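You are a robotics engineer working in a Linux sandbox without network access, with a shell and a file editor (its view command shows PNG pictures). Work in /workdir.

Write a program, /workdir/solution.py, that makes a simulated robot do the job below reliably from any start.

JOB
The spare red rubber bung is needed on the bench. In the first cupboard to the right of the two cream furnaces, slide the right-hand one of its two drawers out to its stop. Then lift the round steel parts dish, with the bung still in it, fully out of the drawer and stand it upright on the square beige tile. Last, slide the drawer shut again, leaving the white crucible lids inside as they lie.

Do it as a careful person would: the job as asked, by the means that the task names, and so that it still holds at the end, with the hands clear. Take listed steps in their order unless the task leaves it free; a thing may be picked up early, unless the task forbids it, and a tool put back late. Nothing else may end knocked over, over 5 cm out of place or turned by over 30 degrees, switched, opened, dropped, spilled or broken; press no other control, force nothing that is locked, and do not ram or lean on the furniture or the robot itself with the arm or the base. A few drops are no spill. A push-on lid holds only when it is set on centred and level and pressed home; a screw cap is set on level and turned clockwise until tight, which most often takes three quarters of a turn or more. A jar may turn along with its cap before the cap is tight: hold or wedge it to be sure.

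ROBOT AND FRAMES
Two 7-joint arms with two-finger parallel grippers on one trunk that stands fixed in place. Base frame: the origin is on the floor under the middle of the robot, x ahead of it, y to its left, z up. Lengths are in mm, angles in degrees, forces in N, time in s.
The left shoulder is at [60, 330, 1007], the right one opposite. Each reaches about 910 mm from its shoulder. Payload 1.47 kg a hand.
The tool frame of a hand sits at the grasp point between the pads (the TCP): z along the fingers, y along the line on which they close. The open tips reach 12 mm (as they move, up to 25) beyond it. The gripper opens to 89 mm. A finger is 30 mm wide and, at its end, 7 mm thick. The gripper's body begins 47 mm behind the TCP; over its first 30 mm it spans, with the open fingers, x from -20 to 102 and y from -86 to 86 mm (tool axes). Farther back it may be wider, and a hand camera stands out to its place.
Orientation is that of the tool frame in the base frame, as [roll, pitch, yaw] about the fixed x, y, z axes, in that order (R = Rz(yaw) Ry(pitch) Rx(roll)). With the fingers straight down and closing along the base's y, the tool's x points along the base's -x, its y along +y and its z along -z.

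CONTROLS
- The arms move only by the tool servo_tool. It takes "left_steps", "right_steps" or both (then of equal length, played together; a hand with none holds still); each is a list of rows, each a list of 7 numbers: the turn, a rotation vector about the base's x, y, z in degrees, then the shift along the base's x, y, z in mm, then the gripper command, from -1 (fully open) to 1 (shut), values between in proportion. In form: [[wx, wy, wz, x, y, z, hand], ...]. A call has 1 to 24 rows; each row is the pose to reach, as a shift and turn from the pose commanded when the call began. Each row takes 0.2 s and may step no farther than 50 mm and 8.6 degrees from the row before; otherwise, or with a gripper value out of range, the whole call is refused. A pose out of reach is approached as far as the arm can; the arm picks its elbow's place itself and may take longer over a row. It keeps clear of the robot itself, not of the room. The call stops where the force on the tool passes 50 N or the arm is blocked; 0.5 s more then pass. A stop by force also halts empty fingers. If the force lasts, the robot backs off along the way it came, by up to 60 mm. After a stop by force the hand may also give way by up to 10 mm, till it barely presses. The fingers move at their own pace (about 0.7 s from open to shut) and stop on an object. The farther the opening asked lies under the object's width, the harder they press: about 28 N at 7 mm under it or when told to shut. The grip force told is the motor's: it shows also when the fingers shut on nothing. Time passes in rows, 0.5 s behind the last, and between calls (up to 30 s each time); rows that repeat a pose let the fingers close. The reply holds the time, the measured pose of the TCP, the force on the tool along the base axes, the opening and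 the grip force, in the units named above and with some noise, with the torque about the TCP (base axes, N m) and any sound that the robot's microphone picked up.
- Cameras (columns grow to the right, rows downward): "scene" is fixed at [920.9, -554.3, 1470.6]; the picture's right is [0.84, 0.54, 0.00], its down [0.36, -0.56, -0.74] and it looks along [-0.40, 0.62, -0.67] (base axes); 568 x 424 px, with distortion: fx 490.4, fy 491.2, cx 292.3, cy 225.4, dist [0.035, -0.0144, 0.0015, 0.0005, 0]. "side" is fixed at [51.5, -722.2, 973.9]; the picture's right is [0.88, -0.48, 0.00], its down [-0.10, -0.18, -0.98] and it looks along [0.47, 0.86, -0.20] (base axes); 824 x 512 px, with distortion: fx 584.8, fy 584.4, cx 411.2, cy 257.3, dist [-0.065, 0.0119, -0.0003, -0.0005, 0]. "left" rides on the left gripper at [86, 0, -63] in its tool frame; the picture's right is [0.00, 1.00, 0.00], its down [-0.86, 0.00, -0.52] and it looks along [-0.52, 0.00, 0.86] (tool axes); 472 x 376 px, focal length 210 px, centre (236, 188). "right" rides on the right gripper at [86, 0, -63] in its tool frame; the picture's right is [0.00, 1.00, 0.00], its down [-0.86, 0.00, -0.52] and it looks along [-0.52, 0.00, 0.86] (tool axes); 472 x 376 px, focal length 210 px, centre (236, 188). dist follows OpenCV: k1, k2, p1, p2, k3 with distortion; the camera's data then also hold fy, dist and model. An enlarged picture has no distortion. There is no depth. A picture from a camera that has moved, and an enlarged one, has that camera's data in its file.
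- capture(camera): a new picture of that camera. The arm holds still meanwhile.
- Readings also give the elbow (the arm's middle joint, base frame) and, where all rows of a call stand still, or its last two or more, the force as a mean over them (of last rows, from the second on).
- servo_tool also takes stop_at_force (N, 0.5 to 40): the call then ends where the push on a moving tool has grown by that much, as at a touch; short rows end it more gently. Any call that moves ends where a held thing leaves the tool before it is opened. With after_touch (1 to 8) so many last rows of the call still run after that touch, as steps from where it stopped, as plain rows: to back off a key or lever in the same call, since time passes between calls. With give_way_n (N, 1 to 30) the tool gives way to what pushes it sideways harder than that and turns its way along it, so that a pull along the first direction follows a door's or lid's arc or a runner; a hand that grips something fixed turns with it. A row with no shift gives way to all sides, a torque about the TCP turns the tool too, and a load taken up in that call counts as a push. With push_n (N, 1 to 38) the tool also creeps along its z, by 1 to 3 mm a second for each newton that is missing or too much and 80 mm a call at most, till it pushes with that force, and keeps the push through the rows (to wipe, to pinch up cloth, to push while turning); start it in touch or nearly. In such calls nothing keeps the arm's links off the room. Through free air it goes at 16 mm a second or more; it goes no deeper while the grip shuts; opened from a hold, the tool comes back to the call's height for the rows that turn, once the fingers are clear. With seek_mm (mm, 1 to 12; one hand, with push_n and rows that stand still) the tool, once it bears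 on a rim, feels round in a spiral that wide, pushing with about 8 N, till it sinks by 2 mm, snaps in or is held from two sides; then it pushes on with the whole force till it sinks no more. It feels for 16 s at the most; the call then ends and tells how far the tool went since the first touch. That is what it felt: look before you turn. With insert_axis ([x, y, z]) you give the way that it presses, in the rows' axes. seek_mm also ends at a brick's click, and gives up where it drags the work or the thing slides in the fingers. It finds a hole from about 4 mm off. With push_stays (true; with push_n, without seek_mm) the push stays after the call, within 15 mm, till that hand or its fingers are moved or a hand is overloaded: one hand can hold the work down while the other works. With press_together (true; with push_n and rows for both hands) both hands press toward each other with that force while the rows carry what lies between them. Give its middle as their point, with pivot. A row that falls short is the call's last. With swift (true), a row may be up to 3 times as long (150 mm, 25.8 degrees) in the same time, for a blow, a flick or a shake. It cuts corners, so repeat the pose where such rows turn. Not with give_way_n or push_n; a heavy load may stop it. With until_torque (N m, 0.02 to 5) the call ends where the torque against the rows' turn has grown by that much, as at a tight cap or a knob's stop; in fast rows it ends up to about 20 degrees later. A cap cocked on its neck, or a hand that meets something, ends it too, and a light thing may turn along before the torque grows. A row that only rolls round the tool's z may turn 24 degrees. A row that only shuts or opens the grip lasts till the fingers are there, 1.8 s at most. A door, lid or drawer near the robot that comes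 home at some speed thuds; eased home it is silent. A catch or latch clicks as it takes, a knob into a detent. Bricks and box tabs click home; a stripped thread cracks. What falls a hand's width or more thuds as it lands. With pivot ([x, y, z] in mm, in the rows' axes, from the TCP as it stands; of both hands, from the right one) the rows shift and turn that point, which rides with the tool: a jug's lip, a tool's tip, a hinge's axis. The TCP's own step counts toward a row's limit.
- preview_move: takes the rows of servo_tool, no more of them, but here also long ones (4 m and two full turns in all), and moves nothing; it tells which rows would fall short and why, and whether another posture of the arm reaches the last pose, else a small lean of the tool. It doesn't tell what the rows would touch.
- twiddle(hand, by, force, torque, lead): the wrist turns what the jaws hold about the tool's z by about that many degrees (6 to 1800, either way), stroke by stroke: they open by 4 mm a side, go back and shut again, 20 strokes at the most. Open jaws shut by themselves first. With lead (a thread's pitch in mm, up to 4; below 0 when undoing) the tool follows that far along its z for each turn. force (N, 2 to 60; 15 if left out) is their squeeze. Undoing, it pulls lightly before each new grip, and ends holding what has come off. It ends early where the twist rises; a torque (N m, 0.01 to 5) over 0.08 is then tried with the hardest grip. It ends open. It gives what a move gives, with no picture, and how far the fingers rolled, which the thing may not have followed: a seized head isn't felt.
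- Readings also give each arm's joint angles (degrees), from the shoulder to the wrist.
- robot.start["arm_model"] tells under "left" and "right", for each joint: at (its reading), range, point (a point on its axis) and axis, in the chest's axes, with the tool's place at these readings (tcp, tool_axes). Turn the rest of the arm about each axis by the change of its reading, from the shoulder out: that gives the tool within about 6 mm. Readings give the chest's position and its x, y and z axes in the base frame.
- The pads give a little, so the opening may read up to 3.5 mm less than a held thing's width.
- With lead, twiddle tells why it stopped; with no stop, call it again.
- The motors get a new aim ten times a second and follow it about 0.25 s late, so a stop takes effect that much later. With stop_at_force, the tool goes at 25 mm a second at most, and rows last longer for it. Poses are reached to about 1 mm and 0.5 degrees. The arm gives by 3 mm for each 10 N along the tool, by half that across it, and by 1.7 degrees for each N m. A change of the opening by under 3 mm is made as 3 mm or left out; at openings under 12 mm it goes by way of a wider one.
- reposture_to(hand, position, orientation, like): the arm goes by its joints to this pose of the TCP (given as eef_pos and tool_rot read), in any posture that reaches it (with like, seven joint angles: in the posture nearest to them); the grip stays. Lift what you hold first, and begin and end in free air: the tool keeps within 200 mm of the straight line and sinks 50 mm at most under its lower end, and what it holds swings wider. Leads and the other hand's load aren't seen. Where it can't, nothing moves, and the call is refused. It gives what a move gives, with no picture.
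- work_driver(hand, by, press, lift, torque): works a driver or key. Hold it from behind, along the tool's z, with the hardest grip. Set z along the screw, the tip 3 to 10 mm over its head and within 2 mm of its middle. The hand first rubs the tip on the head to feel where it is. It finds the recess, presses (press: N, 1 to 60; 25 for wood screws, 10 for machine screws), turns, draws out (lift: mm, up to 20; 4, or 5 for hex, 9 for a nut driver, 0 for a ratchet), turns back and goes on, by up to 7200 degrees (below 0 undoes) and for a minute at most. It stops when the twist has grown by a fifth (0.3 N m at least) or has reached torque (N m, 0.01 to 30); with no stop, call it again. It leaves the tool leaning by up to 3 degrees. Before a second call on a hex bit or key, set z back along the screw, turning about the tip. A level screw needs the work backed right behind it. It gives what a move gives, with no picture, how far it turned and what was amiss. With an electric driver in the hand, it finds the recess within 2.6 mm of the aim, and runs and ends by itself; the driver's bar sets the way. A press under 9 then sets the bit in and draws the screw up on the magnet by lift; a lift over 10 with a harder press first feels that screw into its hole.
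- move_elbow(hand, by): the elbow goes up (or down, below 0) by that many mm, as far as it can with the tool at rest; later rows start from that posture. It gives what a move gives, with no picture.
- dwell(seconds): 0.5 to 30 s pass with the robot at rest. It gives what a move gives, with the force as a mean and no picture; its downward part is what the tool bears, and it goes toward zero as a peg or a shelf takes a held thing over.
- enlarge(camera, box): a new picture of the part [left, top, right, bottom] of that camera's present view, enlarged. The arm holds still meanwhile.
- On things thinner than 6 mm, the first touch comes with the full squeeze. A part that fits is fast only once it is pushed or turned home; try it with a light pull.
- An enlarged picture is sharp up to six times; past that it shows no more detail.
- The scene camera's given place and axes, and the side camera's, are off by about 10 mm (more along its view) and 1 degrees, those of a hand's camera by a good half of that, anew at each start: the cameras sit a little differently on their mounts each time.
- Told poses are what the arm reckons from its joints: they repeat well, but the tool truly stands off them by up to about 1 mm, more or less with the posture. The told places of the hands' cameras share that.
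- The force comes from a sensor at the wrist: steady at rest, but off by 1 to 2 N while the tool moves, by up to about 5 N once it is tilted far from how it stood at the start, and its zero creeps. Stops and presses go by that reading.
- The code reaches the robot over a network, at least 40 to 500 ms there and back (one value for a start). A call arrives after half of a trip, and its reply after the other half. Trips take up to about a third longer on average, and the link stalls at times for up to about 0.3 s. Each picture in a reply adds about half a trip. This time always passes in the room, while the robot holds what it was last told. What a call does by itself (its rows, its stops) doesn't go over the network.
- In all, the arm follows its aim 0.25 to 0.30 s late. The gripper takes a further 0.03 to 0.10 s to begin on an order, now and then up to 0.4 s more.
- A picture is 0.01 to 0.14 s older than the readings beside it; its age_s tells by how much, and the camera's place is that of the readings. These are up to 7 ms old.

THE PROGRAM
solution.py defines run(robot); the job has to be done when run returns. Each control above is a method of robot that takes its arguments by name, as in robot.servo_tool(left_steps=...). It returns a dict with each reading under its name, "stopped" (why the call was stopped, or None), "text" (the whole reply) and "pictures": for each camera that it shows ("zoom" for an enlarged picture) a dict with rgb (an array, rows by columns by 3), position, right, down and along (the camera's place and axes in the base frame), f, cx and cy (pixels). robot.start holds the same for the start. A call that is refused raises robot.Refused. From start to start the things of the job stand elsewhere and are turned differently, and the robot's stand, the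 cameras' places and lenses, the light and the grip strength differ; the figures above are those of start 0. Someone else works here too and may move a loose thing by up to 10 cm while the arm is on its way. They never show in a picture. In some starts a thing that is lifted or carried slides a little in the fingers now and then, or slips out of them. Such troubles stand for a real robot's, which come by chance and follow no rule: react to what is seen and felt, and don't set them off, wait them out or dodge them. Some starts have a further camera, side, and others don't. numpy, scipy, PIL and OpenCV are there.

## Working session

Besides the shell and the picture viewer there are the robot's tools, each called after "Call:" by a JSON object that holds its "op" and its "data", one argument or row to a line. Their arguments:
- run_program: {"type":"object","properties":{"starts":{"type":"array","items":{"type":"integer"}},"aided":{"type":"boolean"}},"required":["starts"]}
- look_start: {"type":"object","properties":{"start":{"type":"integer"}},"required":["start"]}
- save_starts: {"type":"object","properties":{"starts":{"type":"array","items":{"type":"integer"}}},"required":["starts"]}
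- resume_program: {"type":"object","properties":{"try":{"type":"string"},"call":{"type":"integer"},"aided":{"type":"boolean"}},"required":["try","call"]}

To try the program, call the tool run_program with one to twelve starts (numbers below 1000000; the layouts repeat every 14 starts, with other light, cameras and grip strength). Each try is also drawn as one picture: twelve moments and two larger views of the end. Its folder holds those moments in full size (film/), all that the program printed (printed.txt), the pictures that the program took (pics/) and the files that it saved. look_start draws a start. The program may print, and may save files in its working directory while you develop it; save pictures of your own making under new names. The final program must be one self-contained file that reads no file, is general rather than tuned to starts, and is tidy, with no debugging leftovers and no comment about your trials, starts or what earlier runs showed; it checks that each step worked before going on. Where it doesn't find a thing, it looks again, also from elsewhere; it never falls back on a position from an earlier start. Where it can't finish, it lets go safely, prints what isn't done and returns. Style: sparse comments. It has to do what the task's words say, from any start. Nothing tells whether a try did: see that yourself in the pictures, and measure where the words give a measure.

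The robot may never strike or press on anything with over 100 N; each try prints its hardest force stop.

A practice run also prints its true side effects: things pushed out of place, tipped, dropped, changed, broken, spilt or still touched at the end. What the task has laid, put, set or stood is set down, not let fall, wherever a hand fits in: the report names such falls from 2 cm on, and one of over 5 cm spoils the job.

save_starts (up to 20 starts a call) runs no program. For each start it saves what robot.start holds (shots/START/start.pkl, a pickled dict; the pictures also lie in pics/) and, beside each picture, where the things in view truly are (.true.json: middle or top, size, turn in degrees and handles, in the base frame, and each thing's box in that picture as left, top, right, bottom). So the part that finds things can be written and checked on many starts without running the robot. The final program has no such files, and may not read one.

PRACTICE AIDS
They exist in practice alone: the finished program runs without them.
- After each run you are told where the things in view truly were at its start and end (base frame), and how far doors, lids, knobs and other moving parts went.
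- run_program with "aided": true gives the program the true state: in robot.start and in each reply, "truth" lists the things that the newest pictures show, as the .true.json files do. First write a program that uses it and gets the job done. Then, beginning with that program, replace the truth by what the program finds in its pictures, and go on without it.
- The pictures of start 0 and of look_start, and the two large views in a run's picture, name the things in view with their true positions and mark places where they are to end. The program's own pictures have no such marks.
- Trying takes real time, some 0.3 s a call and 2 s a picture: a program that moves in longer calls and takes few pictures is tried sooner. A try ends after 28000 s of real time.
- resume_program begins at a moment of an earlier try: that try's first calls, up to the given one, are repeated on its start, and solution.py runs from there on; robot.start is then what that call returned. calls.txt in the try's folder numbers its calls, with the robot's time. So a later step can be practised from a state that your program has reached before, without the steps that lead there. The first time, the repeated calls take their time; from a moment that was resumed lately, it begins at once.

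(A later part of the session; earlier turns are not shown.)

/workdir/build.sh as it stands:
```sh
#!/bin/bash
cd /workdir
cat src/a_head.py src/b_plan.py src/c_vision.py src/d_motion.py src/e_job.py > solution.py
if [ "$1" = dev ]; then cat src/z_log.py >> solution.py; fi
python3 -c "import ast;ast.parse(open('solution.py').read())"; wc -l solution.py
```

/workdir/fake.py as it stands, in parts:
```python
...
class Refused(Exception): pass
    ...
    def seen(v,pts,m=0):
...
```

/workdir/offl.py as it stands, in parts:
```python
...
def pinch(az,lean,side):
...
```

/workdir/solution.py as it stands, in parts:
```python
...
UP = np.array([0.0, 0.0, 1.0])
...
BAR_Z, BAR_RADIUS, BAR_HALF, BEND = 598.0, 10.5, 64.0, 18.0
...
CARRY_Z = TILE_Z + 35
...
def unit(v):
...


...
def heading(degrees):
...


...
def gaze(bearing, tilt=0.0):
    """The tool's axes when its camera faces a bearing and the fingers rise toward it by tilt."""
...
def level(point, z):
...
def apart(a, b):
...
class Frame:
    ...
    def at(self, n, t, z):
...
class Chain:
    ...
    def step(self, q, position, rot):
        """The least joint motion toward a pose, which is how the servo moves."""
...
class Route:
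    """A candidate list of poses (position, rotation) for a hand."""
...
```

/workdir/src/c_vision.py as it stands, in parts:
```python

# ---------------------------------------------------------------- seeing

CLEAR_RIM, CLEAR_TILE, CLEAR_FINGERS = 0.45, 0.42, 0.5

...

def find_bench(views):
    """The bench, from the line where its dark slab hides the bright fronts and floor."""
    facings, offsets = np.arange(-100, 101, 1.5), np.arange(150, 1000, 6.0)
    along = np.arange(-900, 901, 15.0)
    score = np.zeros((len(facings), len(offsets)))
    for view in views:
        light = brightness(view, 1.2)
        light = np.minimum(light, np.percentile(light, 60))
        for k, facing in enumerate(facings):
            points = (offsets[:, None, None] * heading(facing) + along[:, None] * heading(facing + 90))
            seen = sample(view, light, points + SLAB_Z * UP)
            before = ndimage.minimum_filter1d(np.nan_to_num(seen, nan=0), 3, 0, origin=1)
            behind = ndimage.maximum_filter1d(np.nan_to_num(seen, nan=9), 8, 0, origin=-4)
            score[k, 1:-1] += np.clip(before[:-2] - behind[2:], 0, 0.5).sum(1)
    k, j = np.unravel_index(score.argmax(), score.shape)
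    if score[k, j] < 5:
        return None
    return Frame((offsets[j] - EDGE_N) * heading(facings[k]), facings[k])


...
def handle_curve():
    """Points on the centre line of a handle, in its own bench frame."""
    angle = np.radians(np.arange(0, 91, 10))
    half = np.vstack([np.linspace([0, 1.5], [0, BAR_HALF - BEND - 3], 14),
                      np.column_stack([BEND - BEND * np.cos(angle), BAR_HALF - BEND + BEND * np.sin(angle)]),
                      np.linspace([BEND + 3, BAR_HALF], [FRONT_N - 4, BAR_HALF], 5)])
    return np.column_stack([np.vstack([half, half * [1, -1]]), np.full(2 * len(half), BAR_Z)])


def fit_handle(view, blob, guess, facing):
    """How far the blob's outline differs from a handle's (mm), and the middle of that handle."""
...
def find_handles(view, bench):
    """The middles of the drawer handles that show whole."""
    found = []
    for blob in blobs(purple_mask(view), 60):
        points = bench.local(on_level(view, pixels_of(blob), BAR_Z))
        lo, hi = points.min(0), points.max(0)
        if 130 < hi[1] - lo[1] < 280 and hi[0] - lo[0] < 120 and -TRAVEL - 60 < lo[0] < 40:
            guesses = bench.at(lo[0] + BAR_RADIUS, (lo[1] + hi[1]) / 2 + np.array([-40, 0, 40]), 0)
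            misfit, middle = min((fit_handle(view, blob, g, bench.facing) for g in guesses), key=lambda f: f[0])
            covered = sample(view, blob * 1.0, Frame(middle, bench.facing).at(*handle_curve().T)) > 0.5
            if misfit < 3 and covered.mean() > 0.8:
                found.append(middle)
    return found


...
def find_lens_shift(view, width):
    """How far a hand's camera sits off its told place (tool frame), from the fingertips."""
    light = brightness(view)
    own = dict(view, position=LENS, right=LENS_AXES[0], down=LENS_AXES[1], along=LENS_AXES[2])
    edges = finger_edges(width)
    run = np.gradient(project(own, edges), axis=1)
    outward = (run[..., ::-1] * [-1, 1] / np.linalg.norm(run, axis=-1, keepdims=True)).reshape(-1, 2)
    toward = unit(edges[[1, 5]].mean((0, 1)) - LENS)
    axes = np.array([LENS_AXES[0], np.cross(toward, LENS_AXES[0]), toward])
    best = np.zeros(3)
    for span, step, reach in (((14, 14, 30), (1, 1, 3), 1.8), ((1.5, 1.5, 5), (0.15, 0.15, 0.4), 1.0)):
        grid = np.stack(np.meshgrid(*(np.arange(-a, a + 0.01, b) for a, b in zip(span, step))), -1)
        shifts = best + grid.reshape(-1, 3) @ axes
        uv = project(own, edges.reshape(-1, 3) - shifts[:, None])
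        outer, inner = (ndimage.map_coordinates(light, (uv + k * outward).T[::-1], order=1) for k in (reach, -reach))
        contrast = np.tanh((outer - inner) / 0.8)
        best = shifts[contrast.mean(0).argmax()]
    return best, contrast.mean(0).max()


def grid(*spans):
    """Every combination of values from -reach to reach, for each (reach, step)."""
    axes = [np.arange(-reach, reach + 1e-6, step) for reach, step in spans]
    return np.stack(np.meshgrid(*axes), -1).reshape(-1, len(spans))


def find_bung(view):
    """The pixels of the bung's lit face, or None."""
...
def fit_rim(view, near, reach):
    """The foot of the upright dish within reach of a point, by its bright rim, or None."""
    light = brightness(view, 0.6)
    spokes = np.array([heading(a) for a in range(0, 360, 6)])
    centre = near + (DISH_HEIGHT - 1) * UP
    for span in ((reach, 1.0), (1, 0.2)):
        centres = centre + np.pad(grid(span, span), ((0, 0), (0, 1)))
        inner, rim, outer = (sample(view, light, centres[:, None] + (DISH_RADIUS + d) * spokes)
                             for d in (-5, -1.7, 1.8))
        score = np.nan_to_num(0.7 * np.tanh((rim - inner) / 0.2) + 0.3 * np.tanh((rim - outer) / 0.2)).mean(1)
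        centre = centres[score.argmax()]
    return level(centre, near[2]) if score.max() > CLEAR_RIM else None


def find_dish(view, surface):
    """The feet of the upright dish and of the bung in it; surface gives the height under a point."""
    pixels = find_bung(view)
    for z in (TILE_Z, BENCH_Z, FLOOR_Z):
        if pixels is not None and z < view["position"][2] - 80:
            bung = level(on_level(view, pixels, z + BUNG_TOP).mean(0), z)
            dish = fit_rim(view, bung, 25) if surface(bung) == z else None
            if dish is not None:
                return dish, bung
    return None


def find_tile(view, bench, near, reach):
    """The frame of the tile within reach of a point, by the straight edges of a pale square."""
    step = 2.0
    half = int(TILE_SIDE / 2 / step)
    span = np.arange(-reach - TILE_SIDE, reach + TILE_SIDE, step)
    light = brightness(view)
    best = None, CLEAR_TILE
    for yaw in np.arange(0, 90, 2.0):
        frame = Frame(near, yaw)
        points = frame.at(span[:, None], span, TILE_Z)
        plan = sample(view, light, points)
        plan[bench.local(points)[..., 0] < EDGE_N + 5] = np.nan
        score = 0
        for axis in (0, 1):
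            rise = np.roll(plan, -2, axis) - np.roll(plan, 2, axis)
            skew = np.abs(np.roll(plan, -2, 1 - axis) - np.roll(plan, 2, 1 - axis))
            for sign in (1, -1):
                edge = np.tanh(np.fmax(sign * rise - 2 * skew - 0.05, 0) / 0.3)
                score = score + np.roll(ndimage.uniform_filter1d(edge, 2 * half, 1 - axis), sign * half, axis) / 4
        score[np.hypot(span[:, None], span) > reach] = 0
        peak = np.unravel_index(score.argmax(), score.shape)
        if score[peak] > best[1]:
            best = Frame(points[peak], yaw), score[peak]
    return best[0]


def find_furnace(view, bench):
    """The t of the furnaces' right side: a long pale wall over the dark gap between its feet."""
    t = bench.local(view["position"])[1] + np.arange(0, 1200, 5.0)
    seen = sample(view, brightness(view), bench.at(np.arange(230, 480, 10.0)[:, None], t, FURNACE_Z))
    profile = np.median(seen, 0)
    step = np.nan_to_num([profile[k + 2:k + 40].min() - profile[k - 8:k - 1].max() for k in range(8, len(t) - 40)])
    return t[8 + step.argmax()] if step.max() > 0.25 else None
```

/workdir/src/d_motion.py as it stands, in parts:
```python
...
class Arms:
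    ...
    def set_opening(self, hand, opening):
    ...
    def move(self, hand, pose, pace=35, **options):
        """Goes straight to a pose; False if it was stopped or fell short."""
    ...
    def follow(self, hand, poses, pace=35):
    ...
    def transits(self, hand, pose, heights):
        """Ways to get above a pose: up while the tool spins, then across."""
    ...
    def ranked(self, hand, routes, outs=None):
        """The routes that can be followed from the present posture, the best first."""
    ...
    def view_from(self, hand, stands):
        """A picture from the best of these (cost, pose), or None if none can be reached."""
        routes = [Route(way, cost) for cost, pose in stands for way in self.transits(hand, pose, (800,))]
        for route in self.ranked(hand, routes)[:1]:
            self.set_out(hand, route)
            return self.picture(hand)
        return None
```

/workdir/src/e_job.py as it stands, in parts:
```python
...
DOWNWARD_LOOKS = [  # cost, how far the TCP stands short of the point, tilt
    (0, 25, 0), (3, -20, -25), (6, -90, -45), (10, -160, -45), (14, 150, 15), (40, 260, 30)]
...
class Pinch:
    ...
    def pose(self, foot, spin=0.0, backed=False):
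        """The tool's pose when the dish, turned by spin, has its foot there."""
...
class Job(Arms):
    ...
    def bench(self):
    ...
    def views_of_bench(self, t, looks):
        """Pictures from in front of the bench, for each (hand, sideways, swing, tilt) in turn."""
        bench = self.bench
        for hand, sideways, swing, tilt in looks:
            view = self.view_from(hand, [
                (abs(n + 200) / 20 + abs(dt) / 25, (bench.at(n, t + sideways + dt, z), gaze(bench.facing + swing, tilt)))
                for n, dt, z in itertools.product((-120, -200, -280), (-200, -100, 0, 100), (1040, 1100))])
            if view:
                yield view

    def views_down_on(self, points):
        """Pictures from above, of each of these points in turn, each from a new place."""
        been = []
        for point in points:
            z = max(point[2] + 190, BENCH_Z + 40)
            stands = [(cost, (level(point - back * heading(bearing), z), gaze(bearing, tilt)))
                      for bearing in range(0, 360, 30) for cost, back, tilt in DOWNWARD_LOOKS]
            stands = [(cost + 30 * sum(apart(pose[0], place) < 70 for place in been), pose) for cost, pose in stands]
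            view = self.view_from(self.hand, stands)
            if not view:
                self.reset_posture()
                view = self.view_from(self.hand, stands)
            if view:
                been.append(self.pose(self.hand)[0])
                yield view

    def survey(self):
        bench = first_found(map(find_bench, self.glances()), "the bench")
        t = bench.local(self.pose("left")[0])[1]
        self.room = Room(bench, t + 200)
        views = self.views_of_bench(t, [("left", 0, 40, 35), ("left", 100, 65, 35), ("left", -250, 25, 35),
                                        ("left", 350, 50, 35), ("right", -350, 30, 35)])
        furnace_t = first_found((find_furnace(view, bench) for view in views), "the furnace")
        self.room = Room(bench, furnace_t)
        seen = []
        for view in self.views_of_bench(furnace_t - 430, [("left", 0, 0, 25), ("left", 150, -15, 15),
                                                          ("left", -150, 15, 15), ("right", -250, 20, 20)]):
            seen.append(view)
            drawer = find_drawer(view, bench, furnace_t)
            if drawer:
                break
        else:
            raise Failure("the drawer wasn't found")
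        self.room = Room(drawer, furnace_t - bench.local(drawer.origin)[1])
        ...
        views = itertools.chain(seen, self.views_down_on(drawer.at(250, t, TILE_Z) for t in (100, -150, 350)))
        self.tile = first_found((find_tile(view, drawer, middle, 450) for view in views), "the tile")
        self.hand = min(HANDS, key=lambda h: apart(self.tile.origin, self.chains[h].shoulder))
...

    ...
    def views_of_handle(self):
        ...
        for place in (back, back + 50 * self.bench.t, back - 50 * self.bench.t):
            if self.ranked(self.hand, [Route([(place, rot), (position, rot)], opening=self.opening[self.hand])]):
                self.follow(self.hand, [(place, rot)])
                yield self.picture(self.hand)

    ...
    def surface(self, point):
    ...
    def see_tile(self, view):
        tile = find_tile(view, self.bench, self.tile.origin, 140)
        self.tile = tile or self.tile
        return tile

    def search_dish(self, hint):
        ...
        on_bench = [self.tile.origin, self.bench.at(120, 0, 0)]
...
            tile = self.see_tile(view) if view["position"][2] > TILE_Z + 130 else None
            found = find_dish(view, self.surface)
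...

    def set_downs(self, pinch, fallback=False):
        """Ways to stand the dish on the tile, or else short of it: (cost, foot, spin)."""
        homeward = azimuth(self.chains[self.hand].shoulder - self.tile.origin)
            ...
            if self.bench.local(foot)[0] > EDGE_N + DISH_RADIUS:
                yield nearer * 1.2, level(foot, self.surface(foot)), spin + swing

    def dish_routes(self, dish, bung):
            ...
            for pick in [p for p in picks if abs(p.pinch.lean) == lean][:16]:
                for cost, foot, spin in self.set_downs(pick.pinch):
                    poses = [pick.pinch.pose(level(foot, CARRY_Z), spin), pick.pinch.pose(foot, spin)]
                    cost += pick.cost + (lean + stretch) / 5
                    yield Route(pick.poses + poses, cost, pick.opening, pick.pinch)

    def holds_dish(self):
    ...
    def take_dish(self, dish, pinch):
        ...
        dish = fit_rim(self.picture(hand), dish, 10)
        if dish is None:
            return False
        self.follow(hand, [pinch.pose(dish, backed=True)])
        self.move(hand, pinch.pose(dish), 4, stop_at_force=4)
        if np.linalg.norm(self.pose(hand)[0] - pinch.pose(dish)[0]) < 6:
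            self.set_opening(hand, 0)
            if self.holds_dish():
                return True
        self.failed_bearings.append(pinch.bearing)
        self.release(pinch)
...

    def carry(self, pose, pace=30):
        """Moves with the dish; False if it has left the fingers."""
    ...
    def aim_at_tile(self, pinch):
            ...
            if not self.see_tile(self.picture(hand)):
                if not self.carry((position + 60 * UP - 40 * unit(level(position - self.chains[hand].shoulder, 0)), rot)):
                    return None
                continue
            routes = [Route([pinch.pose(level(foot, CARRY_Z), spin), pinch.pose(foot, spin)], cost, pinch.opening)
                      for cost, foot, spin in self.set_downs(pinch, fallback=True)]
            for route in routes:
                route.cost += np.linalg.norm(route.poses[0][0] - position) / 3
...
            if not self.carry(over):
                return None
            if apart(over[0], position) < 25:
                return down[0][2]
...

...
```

View /workdir/view/a.png

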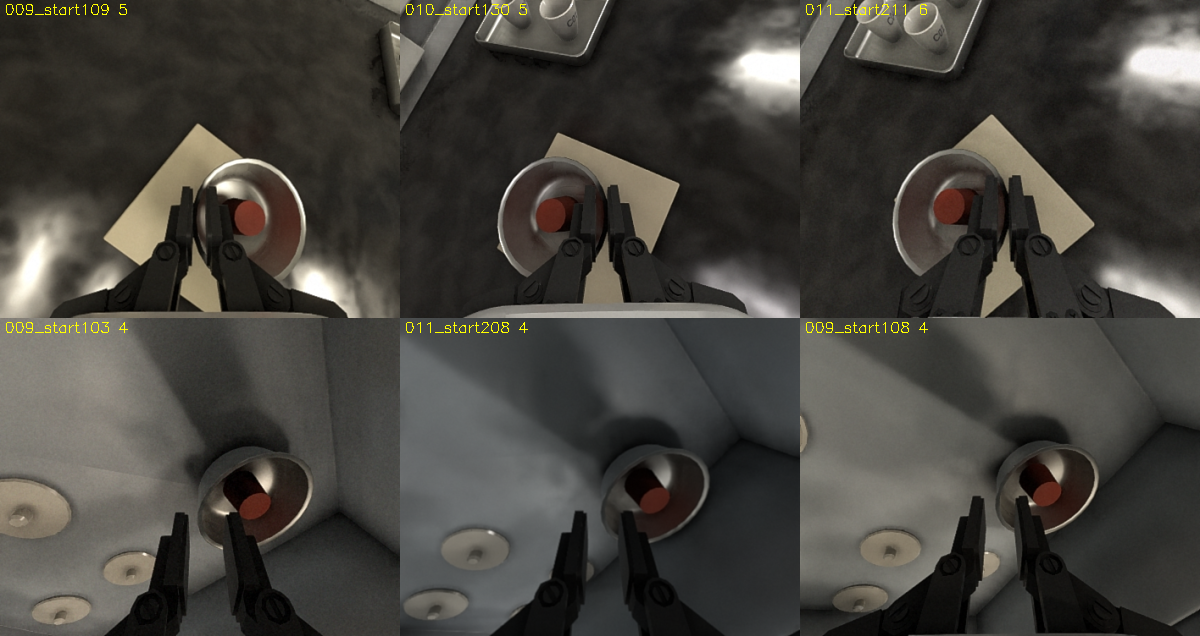

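```bash
cd /workdir && python3 - <<'E'
def sub(p,pairs):
    s=open(p).read()
    for a,b in pairs:
        assert s.count(a)==1,(p,a,s.count(a)); s=s.replace(a,b)
    open(p,'w').write(s)
GRID='''def grid(*spans):
    """Every combination of values from -reach to reach, for each (reach, step)."""
    axes = [np.arange(-reach, reach + 1e-6, step) for reach, step in spans]
    return np.stack(np.meshgrid(*axes), -1).reshape(-1, len(spans))


'''
sub('src/c_vision.py',[
("\n# ---------------------------------------------------------------- seeing","# ---------------------------------------------------------------- seeing") if False else
("CLEAR_RIM, CLEAR_TILE, CLEAR_FINGERS = 0.45, 0.42, 0.5","# Least scores (0 to 1) at which an outline counts as seen.\nCLEAR_RIM, CLEAR_TILE, HALF_HIDDEN_TILE, CLEAR_FINGERS = 0.4, 0.48, 0.37, 0.5"),
(GRID,''),
("def find_bench(views):",GRID+"def find_bench(views):"),
('''    for span, step, reach in (((14, 14, 30), (1, 1, 3), 1.8), ((1.5, 1.5, 5), (0.15, 0.15, 0.4), 1.0)):
        grid = np.stack(np.meshgrid(*(np.arange(-a, a + 0.01, b) for a, b in zip(span, step))), -1)
        shifts = best + grid.reshape(-1, 3) @ axes
''','''    for across, along, reach in (((14, 1), (30, 3), 1.8), ((1.5, 0.15), (5, 0.4), 1.0)):
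        shifts = best + grid(across, across, along) @ axes
'''),
('''        outer, inner = (ndimage.map_coordinates(light, (uv + k * outward).T[::-1], order=1) for k in (reach, -reach))
        contrast = np.tanh((outer - inner) / 0.8)
        best = shifts[contrast.mean(0).argmax()]
    return best, contrast.mean(0).max()
''','''        outer, inner = (ndimage.map_coordinates(light, (uv + k * outward).T[::-1], order=1)
                        for k in (reach, -reach))
        score = np.tanh((outer - inner) / 0.8).mean(0)
        best = shifts[score.argmax()]
    return best, score.max()
'''),
('"""How far a hand\'s camera sits off its told place (tool frame), from the fingertips."""','"""How far a hand\'s camera sits off its told place (tool frame), by the fingertips; and a score."""'),
('''        score = np.nan_to_num(0.7 * np.tanh((rim - inner) / 0.2) + 0.3 * np.tanh((rim - outer) / 0.2)).mean(1)
''','''        ridge = 0.7 * np.tanh((rim - inner) / 0.2) + 0.3 * np.tanh((rim - outer) / 0.2)
        score = np.nan_to_num(ridge).mean(1)
'''),
("def find_tile(view, bench, near, reach):","def find_tile(view, bench, near, reach, least):"),
("    best = None, CLEAR_TILE\n","    best = None, least\n"),
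('''                score = score + np.roll(ndimage.uniform_filter1d(edge, 2 * half, 1 - axis), sign * half, axis) / 4
''','''                side = ndimage.uniform_filter1d(edge, 2 * half, 1 - axis)
                score = score + np.roll(side, sign * half, axis) / 4
'''),
('''    step = np.nan_to_num([profile[k + 2:k + 40].min() - profile[k - 8:k - 1].max() for k in range(8, len(t) - 40)])
    return t[8 + step.argmax()] if step.max() > 0.25 else None''','''    step = np.nan_to_num([profile[k + 2:k + 40].min() - profile[k - 8:k - 1].max()
                          for k in range(8, len(t) - 40)])
    return t[8 + step.argmax()] if step.max() > 0.23 else None'''),
('''            misfit, middle = min((fit_handle(view, blob, g, bench.facing) for g in guesses), key=lambda f: f[0])
''','''            fits = [fit_handle(view, blob, guess, bench.facing) for guess in guesses]
            misfit, middle = min(fits, key=lambda fit: fit[0])
'''),
('''    half = np.vstack([np.linspace([0, 1.5], [0, BAR_HALF - BEND - 3], 14),
                      np.column_stack([BEND - BEND * np.cos(angle), BAR_HALF - BEND + BEND * np.sin(angle)]),
''','''    bend = [BEND, BAR_HALF - BEND] + BEND * np.column_stack([-np.cos(angle), np.sin(angle)])
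    half = np.vstack([np.linspace([0, 1.5], [0, BAR_HALF - BEND - 3], 14), bend,
'''),
])
sub('src/e_job.py',[
("find_tile(view, drawer, middle, 450) for view in views), \"the tile\")","find_tile(v, drawer, middle, 450, CLEAR_TILE) for v in views), \"the tile\")"),
("find_tile(view, self.bench, self.tile.origin, 140)","find_tile(view, self.bench, self.tile.origin, 160, HALF_HIDDEN_TILE)"),
('''        if dish is None:
            return False
        self.follow(hand, [pinch.pose(dish, backed=True)])
        self.move(hand, pinch.pose(dish), 4, stop_at_force=4)
        if np.linalg.norm(self.pose(hand)[0] - pinch.pose(dish)[0]) < 6:
            self.set_opening(hand, 0)
            if self.holds_dish():
                return True
''','''        if dish is not None:
            self.follow(hand, [pinch.pose(dish, backed=True)])
            self.move(hand, pinch.pose(dish), 4, stop_at_force=4)
            if np.linalg.norm(self.pose(hand)[0] - pinch.pose(dish)[0]) < 6:
                self.set_opening(hand, 0)
                if self.holds_dish():
                    return True
'''),
('''                if not self.carry((position + 60 * UP - 40 * unit(level(position - self.chains[hand].shoulder, 0)), rot)):
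''','''                homeward = unit(level(self.chains[hand].shoulder - position, 0))
                if not self.carry((position + 25 * UP + 45 * homeward, rot)):
'''),
("if apart(over[0], position) < 25:","if apart(over[0], position) < 110:"),
('''            stands = [(cost, (level(point - back * heading(bearing), z), gaze(bearing, tilt)))
                      for bearing in range(0, 360, 30) for cost, back, tilt in DOWNWARD_LOOKS]
            stands = [(cost + 30 * sum(apart(pose[0], place) < 70 for place in been), pose) for cost, pose in stands]
''','''            stands = []
            for bearing, (cost, back, tilt) in itertools.product(range(0, 360, 30), DOWNWARD_LOOKS):
                place = level(point - back * heading(bearing), z)
                cost += 30 * sum(apart(place, before) < 70 for before in been)
                stands.append((cost, (place, gaze(bearing, tilt))))
'''),
('''            view = self.view_from(hand, [
                (abs(n + 200) / 20 + abs(dt) / 25, (bench.at(n, t + sideways + dt, z), gaze(bench.facing + swing, tilt)))
                for n, dt, z in itertools.product((-120, -200, -280), (-200, -100, 0, 100), (1040, 1100))])
''','''            rot = gaze(bench.facing + swing, tilt)
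            view = self.view_from(hand, [
                (abs(n + 200) / 20 + abs(dt) / 25, (bench.at(n, t + sideways + dt, z), rot))
                for n, dt, z in itertools.product((-120, -200, -280), (-200, -100, 0, 100), (1040, 1100))])
'''),
('''            if self.ranked(self.hand, [Route([(place, rot), (position, rot)], opening=self.opening[self.hand])]):
                self.follow(self.hand, [(place, rot)])
''','''            there_and_back = Route([(place, rot), (position, rot)], opening=self.opening[self.hand])
            if self.ranked(self.hand, [there_and_back]):
                self.follow(self.hand, [(place, rot)])
'''),
('''        for view in self.views_down_on(level(p, self.surface(p)) for p in [hint, hint] + in_drawer + on_bench):
''','''        points = [hint, hint] + in_drawer + on_bench
        for view in self.views_down_on(level(p, self.surface(p)) for p in points):
'''),
('''            routes = [Route([pinch.pose(level(foot, CARRY_Z), spin), pinch.pose(foot, spin)], cost, pinch.opening)
                      for cost, foot, spin in self.set_downs(pinch, fallback=True)]
            for route in routes:
                route.cost += np.linalg.norm(route.poses[0][0] - position) / 3
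''','''            routes = [Route(poses, cost + np.linalg.norm(poses[0][0] - position) / 3, pinch.opening)
                      for cost, poses in self.set_downs(pinch, fallback=True)]
'''),
('''                for cost, foot, spin in self.set_downs(pick.pinch):
                    poses = [pick.pinch.pose(level(foot, CARRY_Z), spin), pick.pinch.pose(foot, spin)]
''','''                for cost, poses in self.set_downs(pick.pinch):
'''),
('''                yield nearer * 1.2, level(foot, self.surface(foot)), spin + swing
''','''                heights = CARRY_Z, self.surface(foot)
                yield nearer * 1.2, [pinch.pose(level(foot, z), spin + swing) for z in heights]
'''),
('"""Ways to stand the dish on the tile, or else short of it: (cost, foot, spin)."""','"""Ways to stand the dish on the tile, or else short of it: (cost, [pose above, pose down])."""'),
])
sub('src/d_motion.py',[
('''        routes = [Route(way, cost) for cost, pose in stands for way in self.transits(hand, pose, (800,))]
''','''        routes = [Route(way, cost) for cost, pose in stands for way in self.transits(hand, pose, [800])]
''')])
E
./build.sh; awk 'length>110{print FILENAME": "FNR": "length}' solution.py; sed -n '/- the job$/,$p' solution.py
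```

```text
1044 solution.py
solution.py: 1001: 113
# ---------------------------------------------------------------- the job

DOWNWARD_LOOKS = [  # cost, how far the TCP stands short of the point, tilt
    (0, 25, 0), (3, -20, -25), (6, -90, -45), (10, -160, -45), (14, 150, 15), (40, 260, 30)]


def finger_reach(lean):
    """How far the lowest corner of a shut finger lies under the TCP when it leans edgeways."""
    lean = np.radians(abs(lean))
    return fingertip(0) * np.cos(lean) + 15 * np.sin(lean)


class Pinch:
    """A hold on the dish's wall at a bearing; leaning along the rim lengthens the arm's reach."""

    def __init__(self, bearing, lean, side):
        self.bearing, self.lean = bearing, lean
        self.opening = 20 + abs(lean) / 12
        outward, slope = heading(bearing), np.radians(DISH_SLOPE)
        down = -UP * np.cos(slope) - outward * np.sin(slope)
        normal = outward * np.cos(slope) - UP * np.sin(slope)
        along_rim = np.cross(normal, down) * np.sign(lean) * min(6.0, abs(lean) / 5)
        rim = outward * (DISH_RADIUS - 3.5 - abs(lean) / 45) + UP * DISH_HEIGHT
        self.rot = turn(normal, lean) @ tool_axes(down, normal * side)
        self.offset = rim + down * (23 - finger_reach(lean)) - along_rim
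        self.backing = -34 * down

    def pose(self, foot, spin=0.0, backed=False):
        """The tool's pose when the dish, turned by spin, has its foot there."""
        spun = turn(UP, spin)
        return foot + spun @ (self.offset + self.backing * backed), spun @ self.rot


class Job(Arms):
    def __init__(self, robot):
        super().__init__(robot)
        self.hand = "left"
        self.tile = None
        self.anchored = False
        self.carrying = False
        self.shove = 0
        self.failed_bearings = []

    @property
    def bench(self):
        return self.room.bench

    def approach(self, make_routes, target):
        """Follows the best route up to its third pose; in the rest of it the drawer goes to target.

        Where there is none, it is tried from a fresh posture and then with the other hand.
        """
        for remedy in (None, None, self.reset_posture, self.change_hands):
            if remedy:
                remedy()
            hand, routes = self.hand, list(make_routes())
            outs = [self.out] * 5 + [target] * 3
            for route in self.ranked(hand, routes, outs)[:1]:
                self.set_out(hand, route)
                if self.ranked(hand, [Route(route.poses[2:], opening=route.opening)], outs[2:]):
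                    self.follow(hand, route.poses[2:3])
                    return route
        raise Failure("neither arm has a clear way")

    def reset_posture(self):
        self.park(self.hand)
        self.state = self.robot.move_elbow(hand=self.hand, by=300)

    def change_hands(self):
        self.hand = other_hand(self.hand)
        self.reset_posture()

    def park(self, hand):
        """Takes a hand out of the way of the drawer, the tile and the other arm."""
        shoulder, outward = self.chains[hand].shoulder, 1 if hand == "left" else -1
        work = [self.bench.at(n, t, 0) for n in (-TRAVEL, -180, 0) for t in (-200, 0, 200)]
        work.append(self.chains[other_hand(hand)].shoulder)
        routes = []
        for angle, spin in itertools.product(range(0, 91, 15), (0, 60, 120)):
            place = level(shoulder + 330 * heading(outward * angle), 1060)
            crowding = max(0, 480 - min(apart(place, w) for w in work)) / 10
            pose = place, gaze(outward * (angle + spin))
            routes += [Route(way, crowding) for way in self.transits(hand, pose, (900, 1060))]
        for route in self.ranked(hand, routes)[:1]:
            self.set_out(hand, route)

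    # -- looking round

    def glances(self):
        """Pictures of both hands, at first as they stand, then turned on the spot."""
        yield [self.robot.start["pictures"][hand] for hand in HANDS]
        for _ in range(3):
            for hand in HANDS:
                unwinding = -np.sign(self.reading(hand, "joint angles")[6]) * (1 if hand == "left" else -1)
                self.shift(hand, 20 * UP, 35, 35 * unwinding * UP)
            yield [self.picture(hand) for hand in HANDS]

    def views_of_bench(self, t, looks):
        """Pictures from in front of the bench, for each (hand, sideways, swing, tilt) in turn."""
        bench = self.bench
        for hand, sideways, swing, tilt in looks:
            rot = gaze(bench.facing + swing, tilt)
            view = self.view_from(hand, [
                (abs(n + 200) / 20 + abs(dt) / 25, (bench.at(n, t + sideways + dt, z), rot))
                for n, dt, z in itertools.product((-120, -200, -280), (-200, -100, 0, 100), (1040, 1100))])
            if view:
                yield view

    def views_down_on(self, points):
        """Pictures from above, of each of these points in turn, each from a new place."""
        been = []
        for point in points:
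            z = max(point[2] + 190, BENCH_Z + 40)
            stands = []
            for bearing, (cost, back, tilt) in itertools.product(range(0, 360, 30), DOWNWARD_LOOKS):
                place = level(point - back * heading(bearing), z)
                cost += 30 * sum(apart(place, before) < 70 for before in been)
                stands.append((cost, (place, gaze(bearing, tilt))))
            view = self.view_from(self.hand, stands)
            if not view:
                self.reset_posture()
                view = self.view_from(self.hand, stands)
            if view:
                been.append(self.pose(self.hand)[0])
                yield view

    def survey(self):
        bench = first_found(map(find_bench, self.glances()), "the bench")
        t = bench.local(self.pose("left")[0])[1]
        self.room = Room(bench, t + 200)
        views = self.views_of_bench(t, [("left", 0, 40, 35), ("left", 100, 65, 35), ("left", -250, 25, 35),
                                        ("left", 350, 50, 35), ("right", -350, 30, 35)])
        furnace_t = first_found((find_furnace(view, bench) for view in views), "the furnace")
        self.room = Room(bench, furnace_t)
        seen = []
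        for view in self.views_of_bench(furnace_t - 430, [("left", 0, 0, 25), ("left", 150, -15, 15),
                                                          ("left", -150, 15, 15), ("right", -250, 20, 20)]):
            seen.append(view)
            drawer = find_drawer(view, bench, furnace_t)
            if drawer:
                break
        else:
            raise Failure("the drawer wasn't found")
        self.room = Room(drawer, furnace_t - bench.local(drawer.origin)[1])
        middle = drawer.at(320, 100, TILE_Z)
        views = itertools.chain(seen, self.views_down_on(drawer.at(250, t, TILE_Z) for t in (100, -150, 350)))
        self.tile = first_found((find_tile(v, drawer, middle, 450, CLEAR_TILE) for v in views), "the tile")
        self.hand = min(HANDS, key=lambda h: apart(self.tile.origin, self.chains[h].shoulder))
        self.park(other_hand(self.hand))

    # -- the drawer

    def see_handle(self, view):
        """The middle of the drawer's handle, from which it is also noted how far out it is."""
        for middle in find_handles(view, self.bench):
            if abs(self.bench.local(middle)[1]) < 60:
                if not self.anchored:
                    self.room.bench, self.anchored = Frame(middle, self.bench.facing), True
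                self.out = -self.bench.local(middle)[0]
                return middle
        return None

    def views_of_handle(self):
        """Pictures from where the hand is, then from farther back and from either side."""
        yield self.picture(self.hand)
        position, rot = self.pose(self.hand)
        back = position - 40 * rot[:, 2]
        for place in (back, back + 50 * self.bench.t, back - 50 * self.bench.t):
            there_and_back = Route([(place, rot), (position, rot)], opening=self.opening[self.hand])
            if self.ranked(self.hand, [there_and_back]):
                self.follow(self.hand, [(place, rot)])
                yield self.picture(self.hand)

    def locate_handle(self, views):
        return first_found(map(self.see_handle, views), "the drawer's handle")

    def handle_routes(self, target):
        bench = self.bench
        here, there = bench.at(-self.out, 0, BAR_Z), bench.at(-target, 0, BAR_Z)
        for tilt, swing, side in itertools.product((45, 52), (-40, -20, 0, 20, 40), (1, -1)):
            inward = turn(bench.t, tilt) @ bench.n
            across = np.cross(inward, bench.t)
            rot = tool_axes(turn(across, swing) @ inward, across * side)
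            look = here - 90 * rot[:, 2]
            for way in self.transits(self.hand, (look - 50 * bench.n, rot), (800, 900)):
                yield Route(way + [(look, rot), (here, rot), (there, rot), (there - 50 * rot[:, 2], rot)],
                            abs(swing) / 8, opening=42)

    def front_routes(self, target):
        bench, middle = self.bench, FRONT_N + FRONT_THICK / 2
        for t, lean, side in itertools.product((-120, -60, 0, 60, 120), (-30, 0, 30), (1, -1)):
            rot = turn(bench.n, lean) @ tool_axes(-UP, bench.n * side)
            z = FRONT_TOP - 23 + finger_reach(lean)
            here, there = bench.at(middle - self.out, t, z), bench.at(middle - target, t, z)
            for way in self.transits(self.hand, (here, rot), (780, 900)):
                yield Route(way + [(here + 35 * UP, rot), (here, rot), (there, rot), (there + 80 * UP, rot)],
                            abs(lean) / 8 + abs(t) / 40, opening=48)

    def slide_by_handle(self, target):
        route = self.approach(lambda: self.handle_routes(target), target)
        bar, rot = self.locate_handle(self.views_of_handle()), route.poses[2][1]
        self.follow(self.hand, [(bar - 45 * rot[:, 2], rot)])
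        retreat = -(50 if target else 90) * rot[:, 2]
        return self.grip_and_slide((bar - 4 * rot[:, 2], rot), 2 * BAR_RADIUS, target, retreat)

    def slide_by_front(self, target):
        route = self.approach(lambda: self.front_routes(target), target)
        if self.grip_and_slide(route.poses[3], FRONT_THICK, target, 80 * UP):
            return True
        self.locate_handle(self.views_down_on(self.bench.at(-self.out - 30, t, BAR_Z) for t in (0, 80, -80)))
        return False

    def grip_and_slide(self, pose, thickness, target, retreat):
        """Takes hold, slides the drawer and lets go; True if it got there with the hold kept."""
        hand, opening = self.hand, self.opening[self.hand]

        def holds():
            return abs(self.width(hand) - thickness) < 5

        done = self.move(hand, pose, 5, stop_at_force=6)
        if done:
            self.set_opening(hand, 0)
            done = holds() and self.slide_to(target) and holds()
            self.set_opening(hand, opening)
        self.shift(hand, retreat, 20)
        return done

    def slide(self, target, pace, **options):
        before = self.pose(self.hand)[0]
        free = self.shift(self.hand, self.bench.n * (self.out - target), pace, **options)
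        self.out -= (self.pose(self.hand)[0] - before) @ self.bench.n
        return free

    def slide_to(self, target):
        """Slides the held drawer; at the ends of its travel it is eased on and the stop is felt for."""
        way = np.sign(target - self.out)
        if way > 0 and self.out < 20:
            self.slide(30, 2)
        if 0 < target < TRAVEL:
            self.slide(target, 10, give_way_n=8)
            return abs(self.out - target) < 25
        if abs(target - self.out) > 35:
            self.slide(target - 24 * way, 10, give_way_n=8)
        self.slide(target - 2 * way, 1)
        met = not self.slide(target + (15 + self.shove) * way, 2, stop_at_force=self.shove)
        return met and (target - self.out) * way < 8

    def persist(self, action, target):
        for self.shove in (12, 22, 36):
            if action(target):
                return
        raise Failure("the drawer couldn't be slid")

    def open_drawer(self):
        self.persist(self.slide_by_handle, HANDOVER)
        self.persist(self.slide_by_front, TRAVEL)

    def shut_and_check(self, target):
        felt_home = self.slide_by_handle(target)
        self.locate_handle(self.views_of_handle())
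        return felt_home and self.out < 4

    def shut_drawer(self):
        self.persist(self.slide_by_front, HANDOVER)
        self.persist(self.shut_and_check, 0.0)

    def withdraw(self):
        self.park(self.hand)

    # -- the dish

    def off_tile_centre(self, point):
        return np.abs(self.tile.local(point)[:2]).max()

    def surface(self, point):
        if self.off_tile_centre(point) < TILE_SIDE / 2:
            return TILE_Z
        return BENCH_Z if self.bench.local(point)[0] > EDGE_N else FLOOR_Z

    def see_tile(self, view):
        tile = find_tile(view, self.bench, self.tile.origin, 160, HALF_HIDDEN_TILE)
        self.tile = tile or self.tile
        return tile

    def search_dish(self, hint):
        """The feet of the dish and of the bung, looked for at the hint first."""
        in_drawer = [self.bench.at(n - self.out, t, FLOOR_Z) for n, t in ((220, 0), (150, -90), (150, 90))]
        on_bench = [self.tile.origin, self.bench.at(120, 0, 0)]
        points = [hint, hint] + in_drawer + on_bench
        for view in self.views_down_on(level(p, self.surface(p)) for p in points):
            tile = self.see_tile(view) if view["position"][2] > TILE_Z + 130 else None
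            found = find_dish(view, self.surface)
            if found and (tile or found[0][2] == FLOOR_Z or apart(found[0], self.tile.origin) > 250):
                return found
        raise Failure("the dish wasn't found upright with the bung in it")

    def set_downs(self, pinch, fallback=False):
        """Ways to stand the dish on the tile, or else short of it: (cost, [pose above, pose down])."""
        homeward = azimuth(self.chains[self.hand].shoulder - self.tile.origin)
        spin = homeward - azimuth(pinch.offset - 247 * pinch.rot[:, 2])
        ways = [(0, 0), (30, 0), (-30, 0), (60, 0), (-60, 0), (0, 12), (0, 24)] + [(0, 160)] * fallback
        for swing, nearer in ways:
            foot = self.tile.origin + nearer * heading(homeward)
            if self.bench.local(foot)[0] > EDGE_N + DISH_RADIUS:
                heights = CARRY_Z, self.surface(foot)
                yield nearer * 1.2, [pinch.pose(level(foot, z), spin + swing) for z in heights]

    def dish_routes(self, dish, bung):
        picks = []
        for lean, side, bearing in itertools.product((0, 25, -25, 45, -45), (1, -1), range(0, 360, 20)):
            pinch = Pinch(bearing, lean, side)
            if lean and pinch.rot[2, 0] < 0:  # the camera would hang low
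                continue
            cost = 4 * max(0, (bung - dish) @ heading(bearing) - 2)
            cost += 15 * sum(heading(bearing) @ heading(b) > 0.8 for b in self.failed_bearings)
            hover = pinch.pose(dish, backed=True)
            for way in self.transits(self.hand, hover, (max(860, hover[0][2] + 30),)):
                picks.append(Route(way + [hover, pinch.pose(dish), pinch.pose(level(dish, CARRY_Z))],
                                   cost, pinch.opening, pinch))
        picks = self.ranked(self.hand, picks)
        distance = apart(self.tile.origin, self.chains[self.hand].shoulder)
        for lean in (0, 25, 45):
            stretch = max(0, distance - 720 - 1.7 * lean)
            for pick in [p for p in picks if abs(p.pinch.lean) == lean][:16]:
                for cost, poses in self.set_downs(pick.pinch):
                    cost += pick.cost + (lean + stretch) / 5
                    yield Route(pick.poses + poses, cost, pick.opening, pick.pinch)

    def holds_dish(self):
        self.carrying = 2 < self.width(self.hand) < 14
        return self.carrying

    def take_dish(self, dish, pinch):
        hand = self.hand
        dish = fit_rim(self.picture(hand), dish, 10)
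        if dish is not None:
            self.follow(hand, [pinch.pose(dish, backed=True)])
            self.move(hand, pinch.pose(dish), 4, stop_at_force=4)
            if np.linalg.norm(self.pose(hand)[0] - pinch.pose(dish)[0]) < 6:
                self.set_opening(hand, 0)
                if self.holds_dish():
                    return True
        self.failed_bearings.append(pinch.bearing)
        self.release(pinch)
        return False

    def carry(self, pose, pace=30):
        """Moves with the dish; False if it has left the fingers."""
        arrived = self.move(self.hand, pose, pace)
        if self.holds_dish() and not arrived:
            raise Failure("the arm was held up with the dish")
        return self.carrying

    def aim_at_tile(self, pinch):
        """Brings the dish over the tile as it lies now; gives the tool's height for setting down."""
        hand = self.hand
        for _ in range(5):
            position, rot = self.pose(hand)
            if not self.see_tile(self.picture(hand)):
                homeward = unit(level(self.chains[hand].shoulder - position, 0))
                if not self.carry((position + 25 * UP + 45 * homeward, rot)):
                    return None
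                continue
            routes = [Route(poses, cost + np.linalg.norm(poses[0][0] - position) / 3, pinch.opening)
                      for cost, poses in self.set_downs(pinch, fallback=True)]
            over, down = first_found(self.ranked(hand, routes), "a way to the tile").poses
            if not self.carry(over):
                return None
            if apart(over[0], position) < 110:
                return down[0][2]
        raise Failure("the tile wasn't found again")

    def lower(self, z):
        """Lowers the dish till it bears, which is expected with the tool at height z."""
        for force in (3, 5, 8):
            drop = self.pose(self.hand)[0][2] - z
            touched = not self.shift(self.hand, -(drop + 14) * UP, 2, stop_at_force=force)
            if touched and self.pose(self.hand)[0][2] < z + 5:
                break
        return touched

    def release(self, pinch):
        backing = self.pose(self.hand)[1] @ pinch.rot.T @ pinch.backing
        self.set_opening(self.hand, pinch.opening)
        self.carrying = False
        self.shift(self.hand, backing, 8)
        self.shift(self.hand, 40 * UP, 20)

    def bring_dish(self, dish, bung):
        """One go at standing the dish on the tile; gives where to look for it afterwards."""
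        route = self.approach(lambda: self.dish_routes(dish, bung), self.out)
        hand, pinch = self.hand, route.pinch
        if not self.take_dish(dish, pinch):
            return dish
        position, rot = self.pose(hand)
        z = None
        if (self.carry((position + 20 * UP, rot), 7) and self.carry((level(position, route.poses[4][0][2]), rot))
                and self.carry(route.poses[5])):
            z = self.aim_at_tile(pinch)
        if z is not None and not self.lower(z) and self.holds_dish():
            raise Failure("nothing was felt under the dish")
        position, rot = self.pose(hand)
        self.release(pinch)
        return position - rot @ pinch.rot.T @ pinch.offset

    def move_dish(self):
        dish, bung = self.search_dish(self.bench.at(220 - self.out, 0, FLOOR_Z))
        for _ in range(6):
            dish, bung = self.search_dish(self.bring_dish(dish, bung))
            if self.off_tile_centre(dish) < TILE_SIDE / 2 - DISH_FOOT - 4:
                return
        raise Failure("the dish couldn't be brought onto the tile")

    def let_go_safely(self):
        """Sets down the dish if it is held, opens a shut hand and draws it back."""
        hand = self.hand
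        if self.carrying:
            position = self.pose(hand)[0]
            self.shift(hand, -(position[2] - self.surface(position) - 15) * UP, 4, stop_at_force=4)
        if self.opening[hand] == 0:
            self.set_opening(hand, self.width(hand) + 16)
            self.shift(hand, 60 * (UP if self.carrying else -self.pose(hand)[1][:, 2]), 10, stop_at_force=10)


def run(robot):
    job = Job(robot)
    steps = [("finding the drawer and the tile", job.survey),
             ("opening the drawer", job.open_drawer),
             ("standing the dish on the tile", job.move_dish),
             ("shutting the drawer", job.shut_drawer),
             ("drawing the hand back", job.withdraw)]
    for k, (_, step) in enumerate(steps):
        try:
            step()
        except (Failure, robot.Refused) as trouble:
            print(f"Not done: {', '.join(name for name, _ in steps[k:])} ({trouble}).")
            with contextlib.suppress(robot.Refused):
                job.let_go_safely()
            return
    print("The dish stands on the tile with the bung in it, and the drawer is shut.")
```

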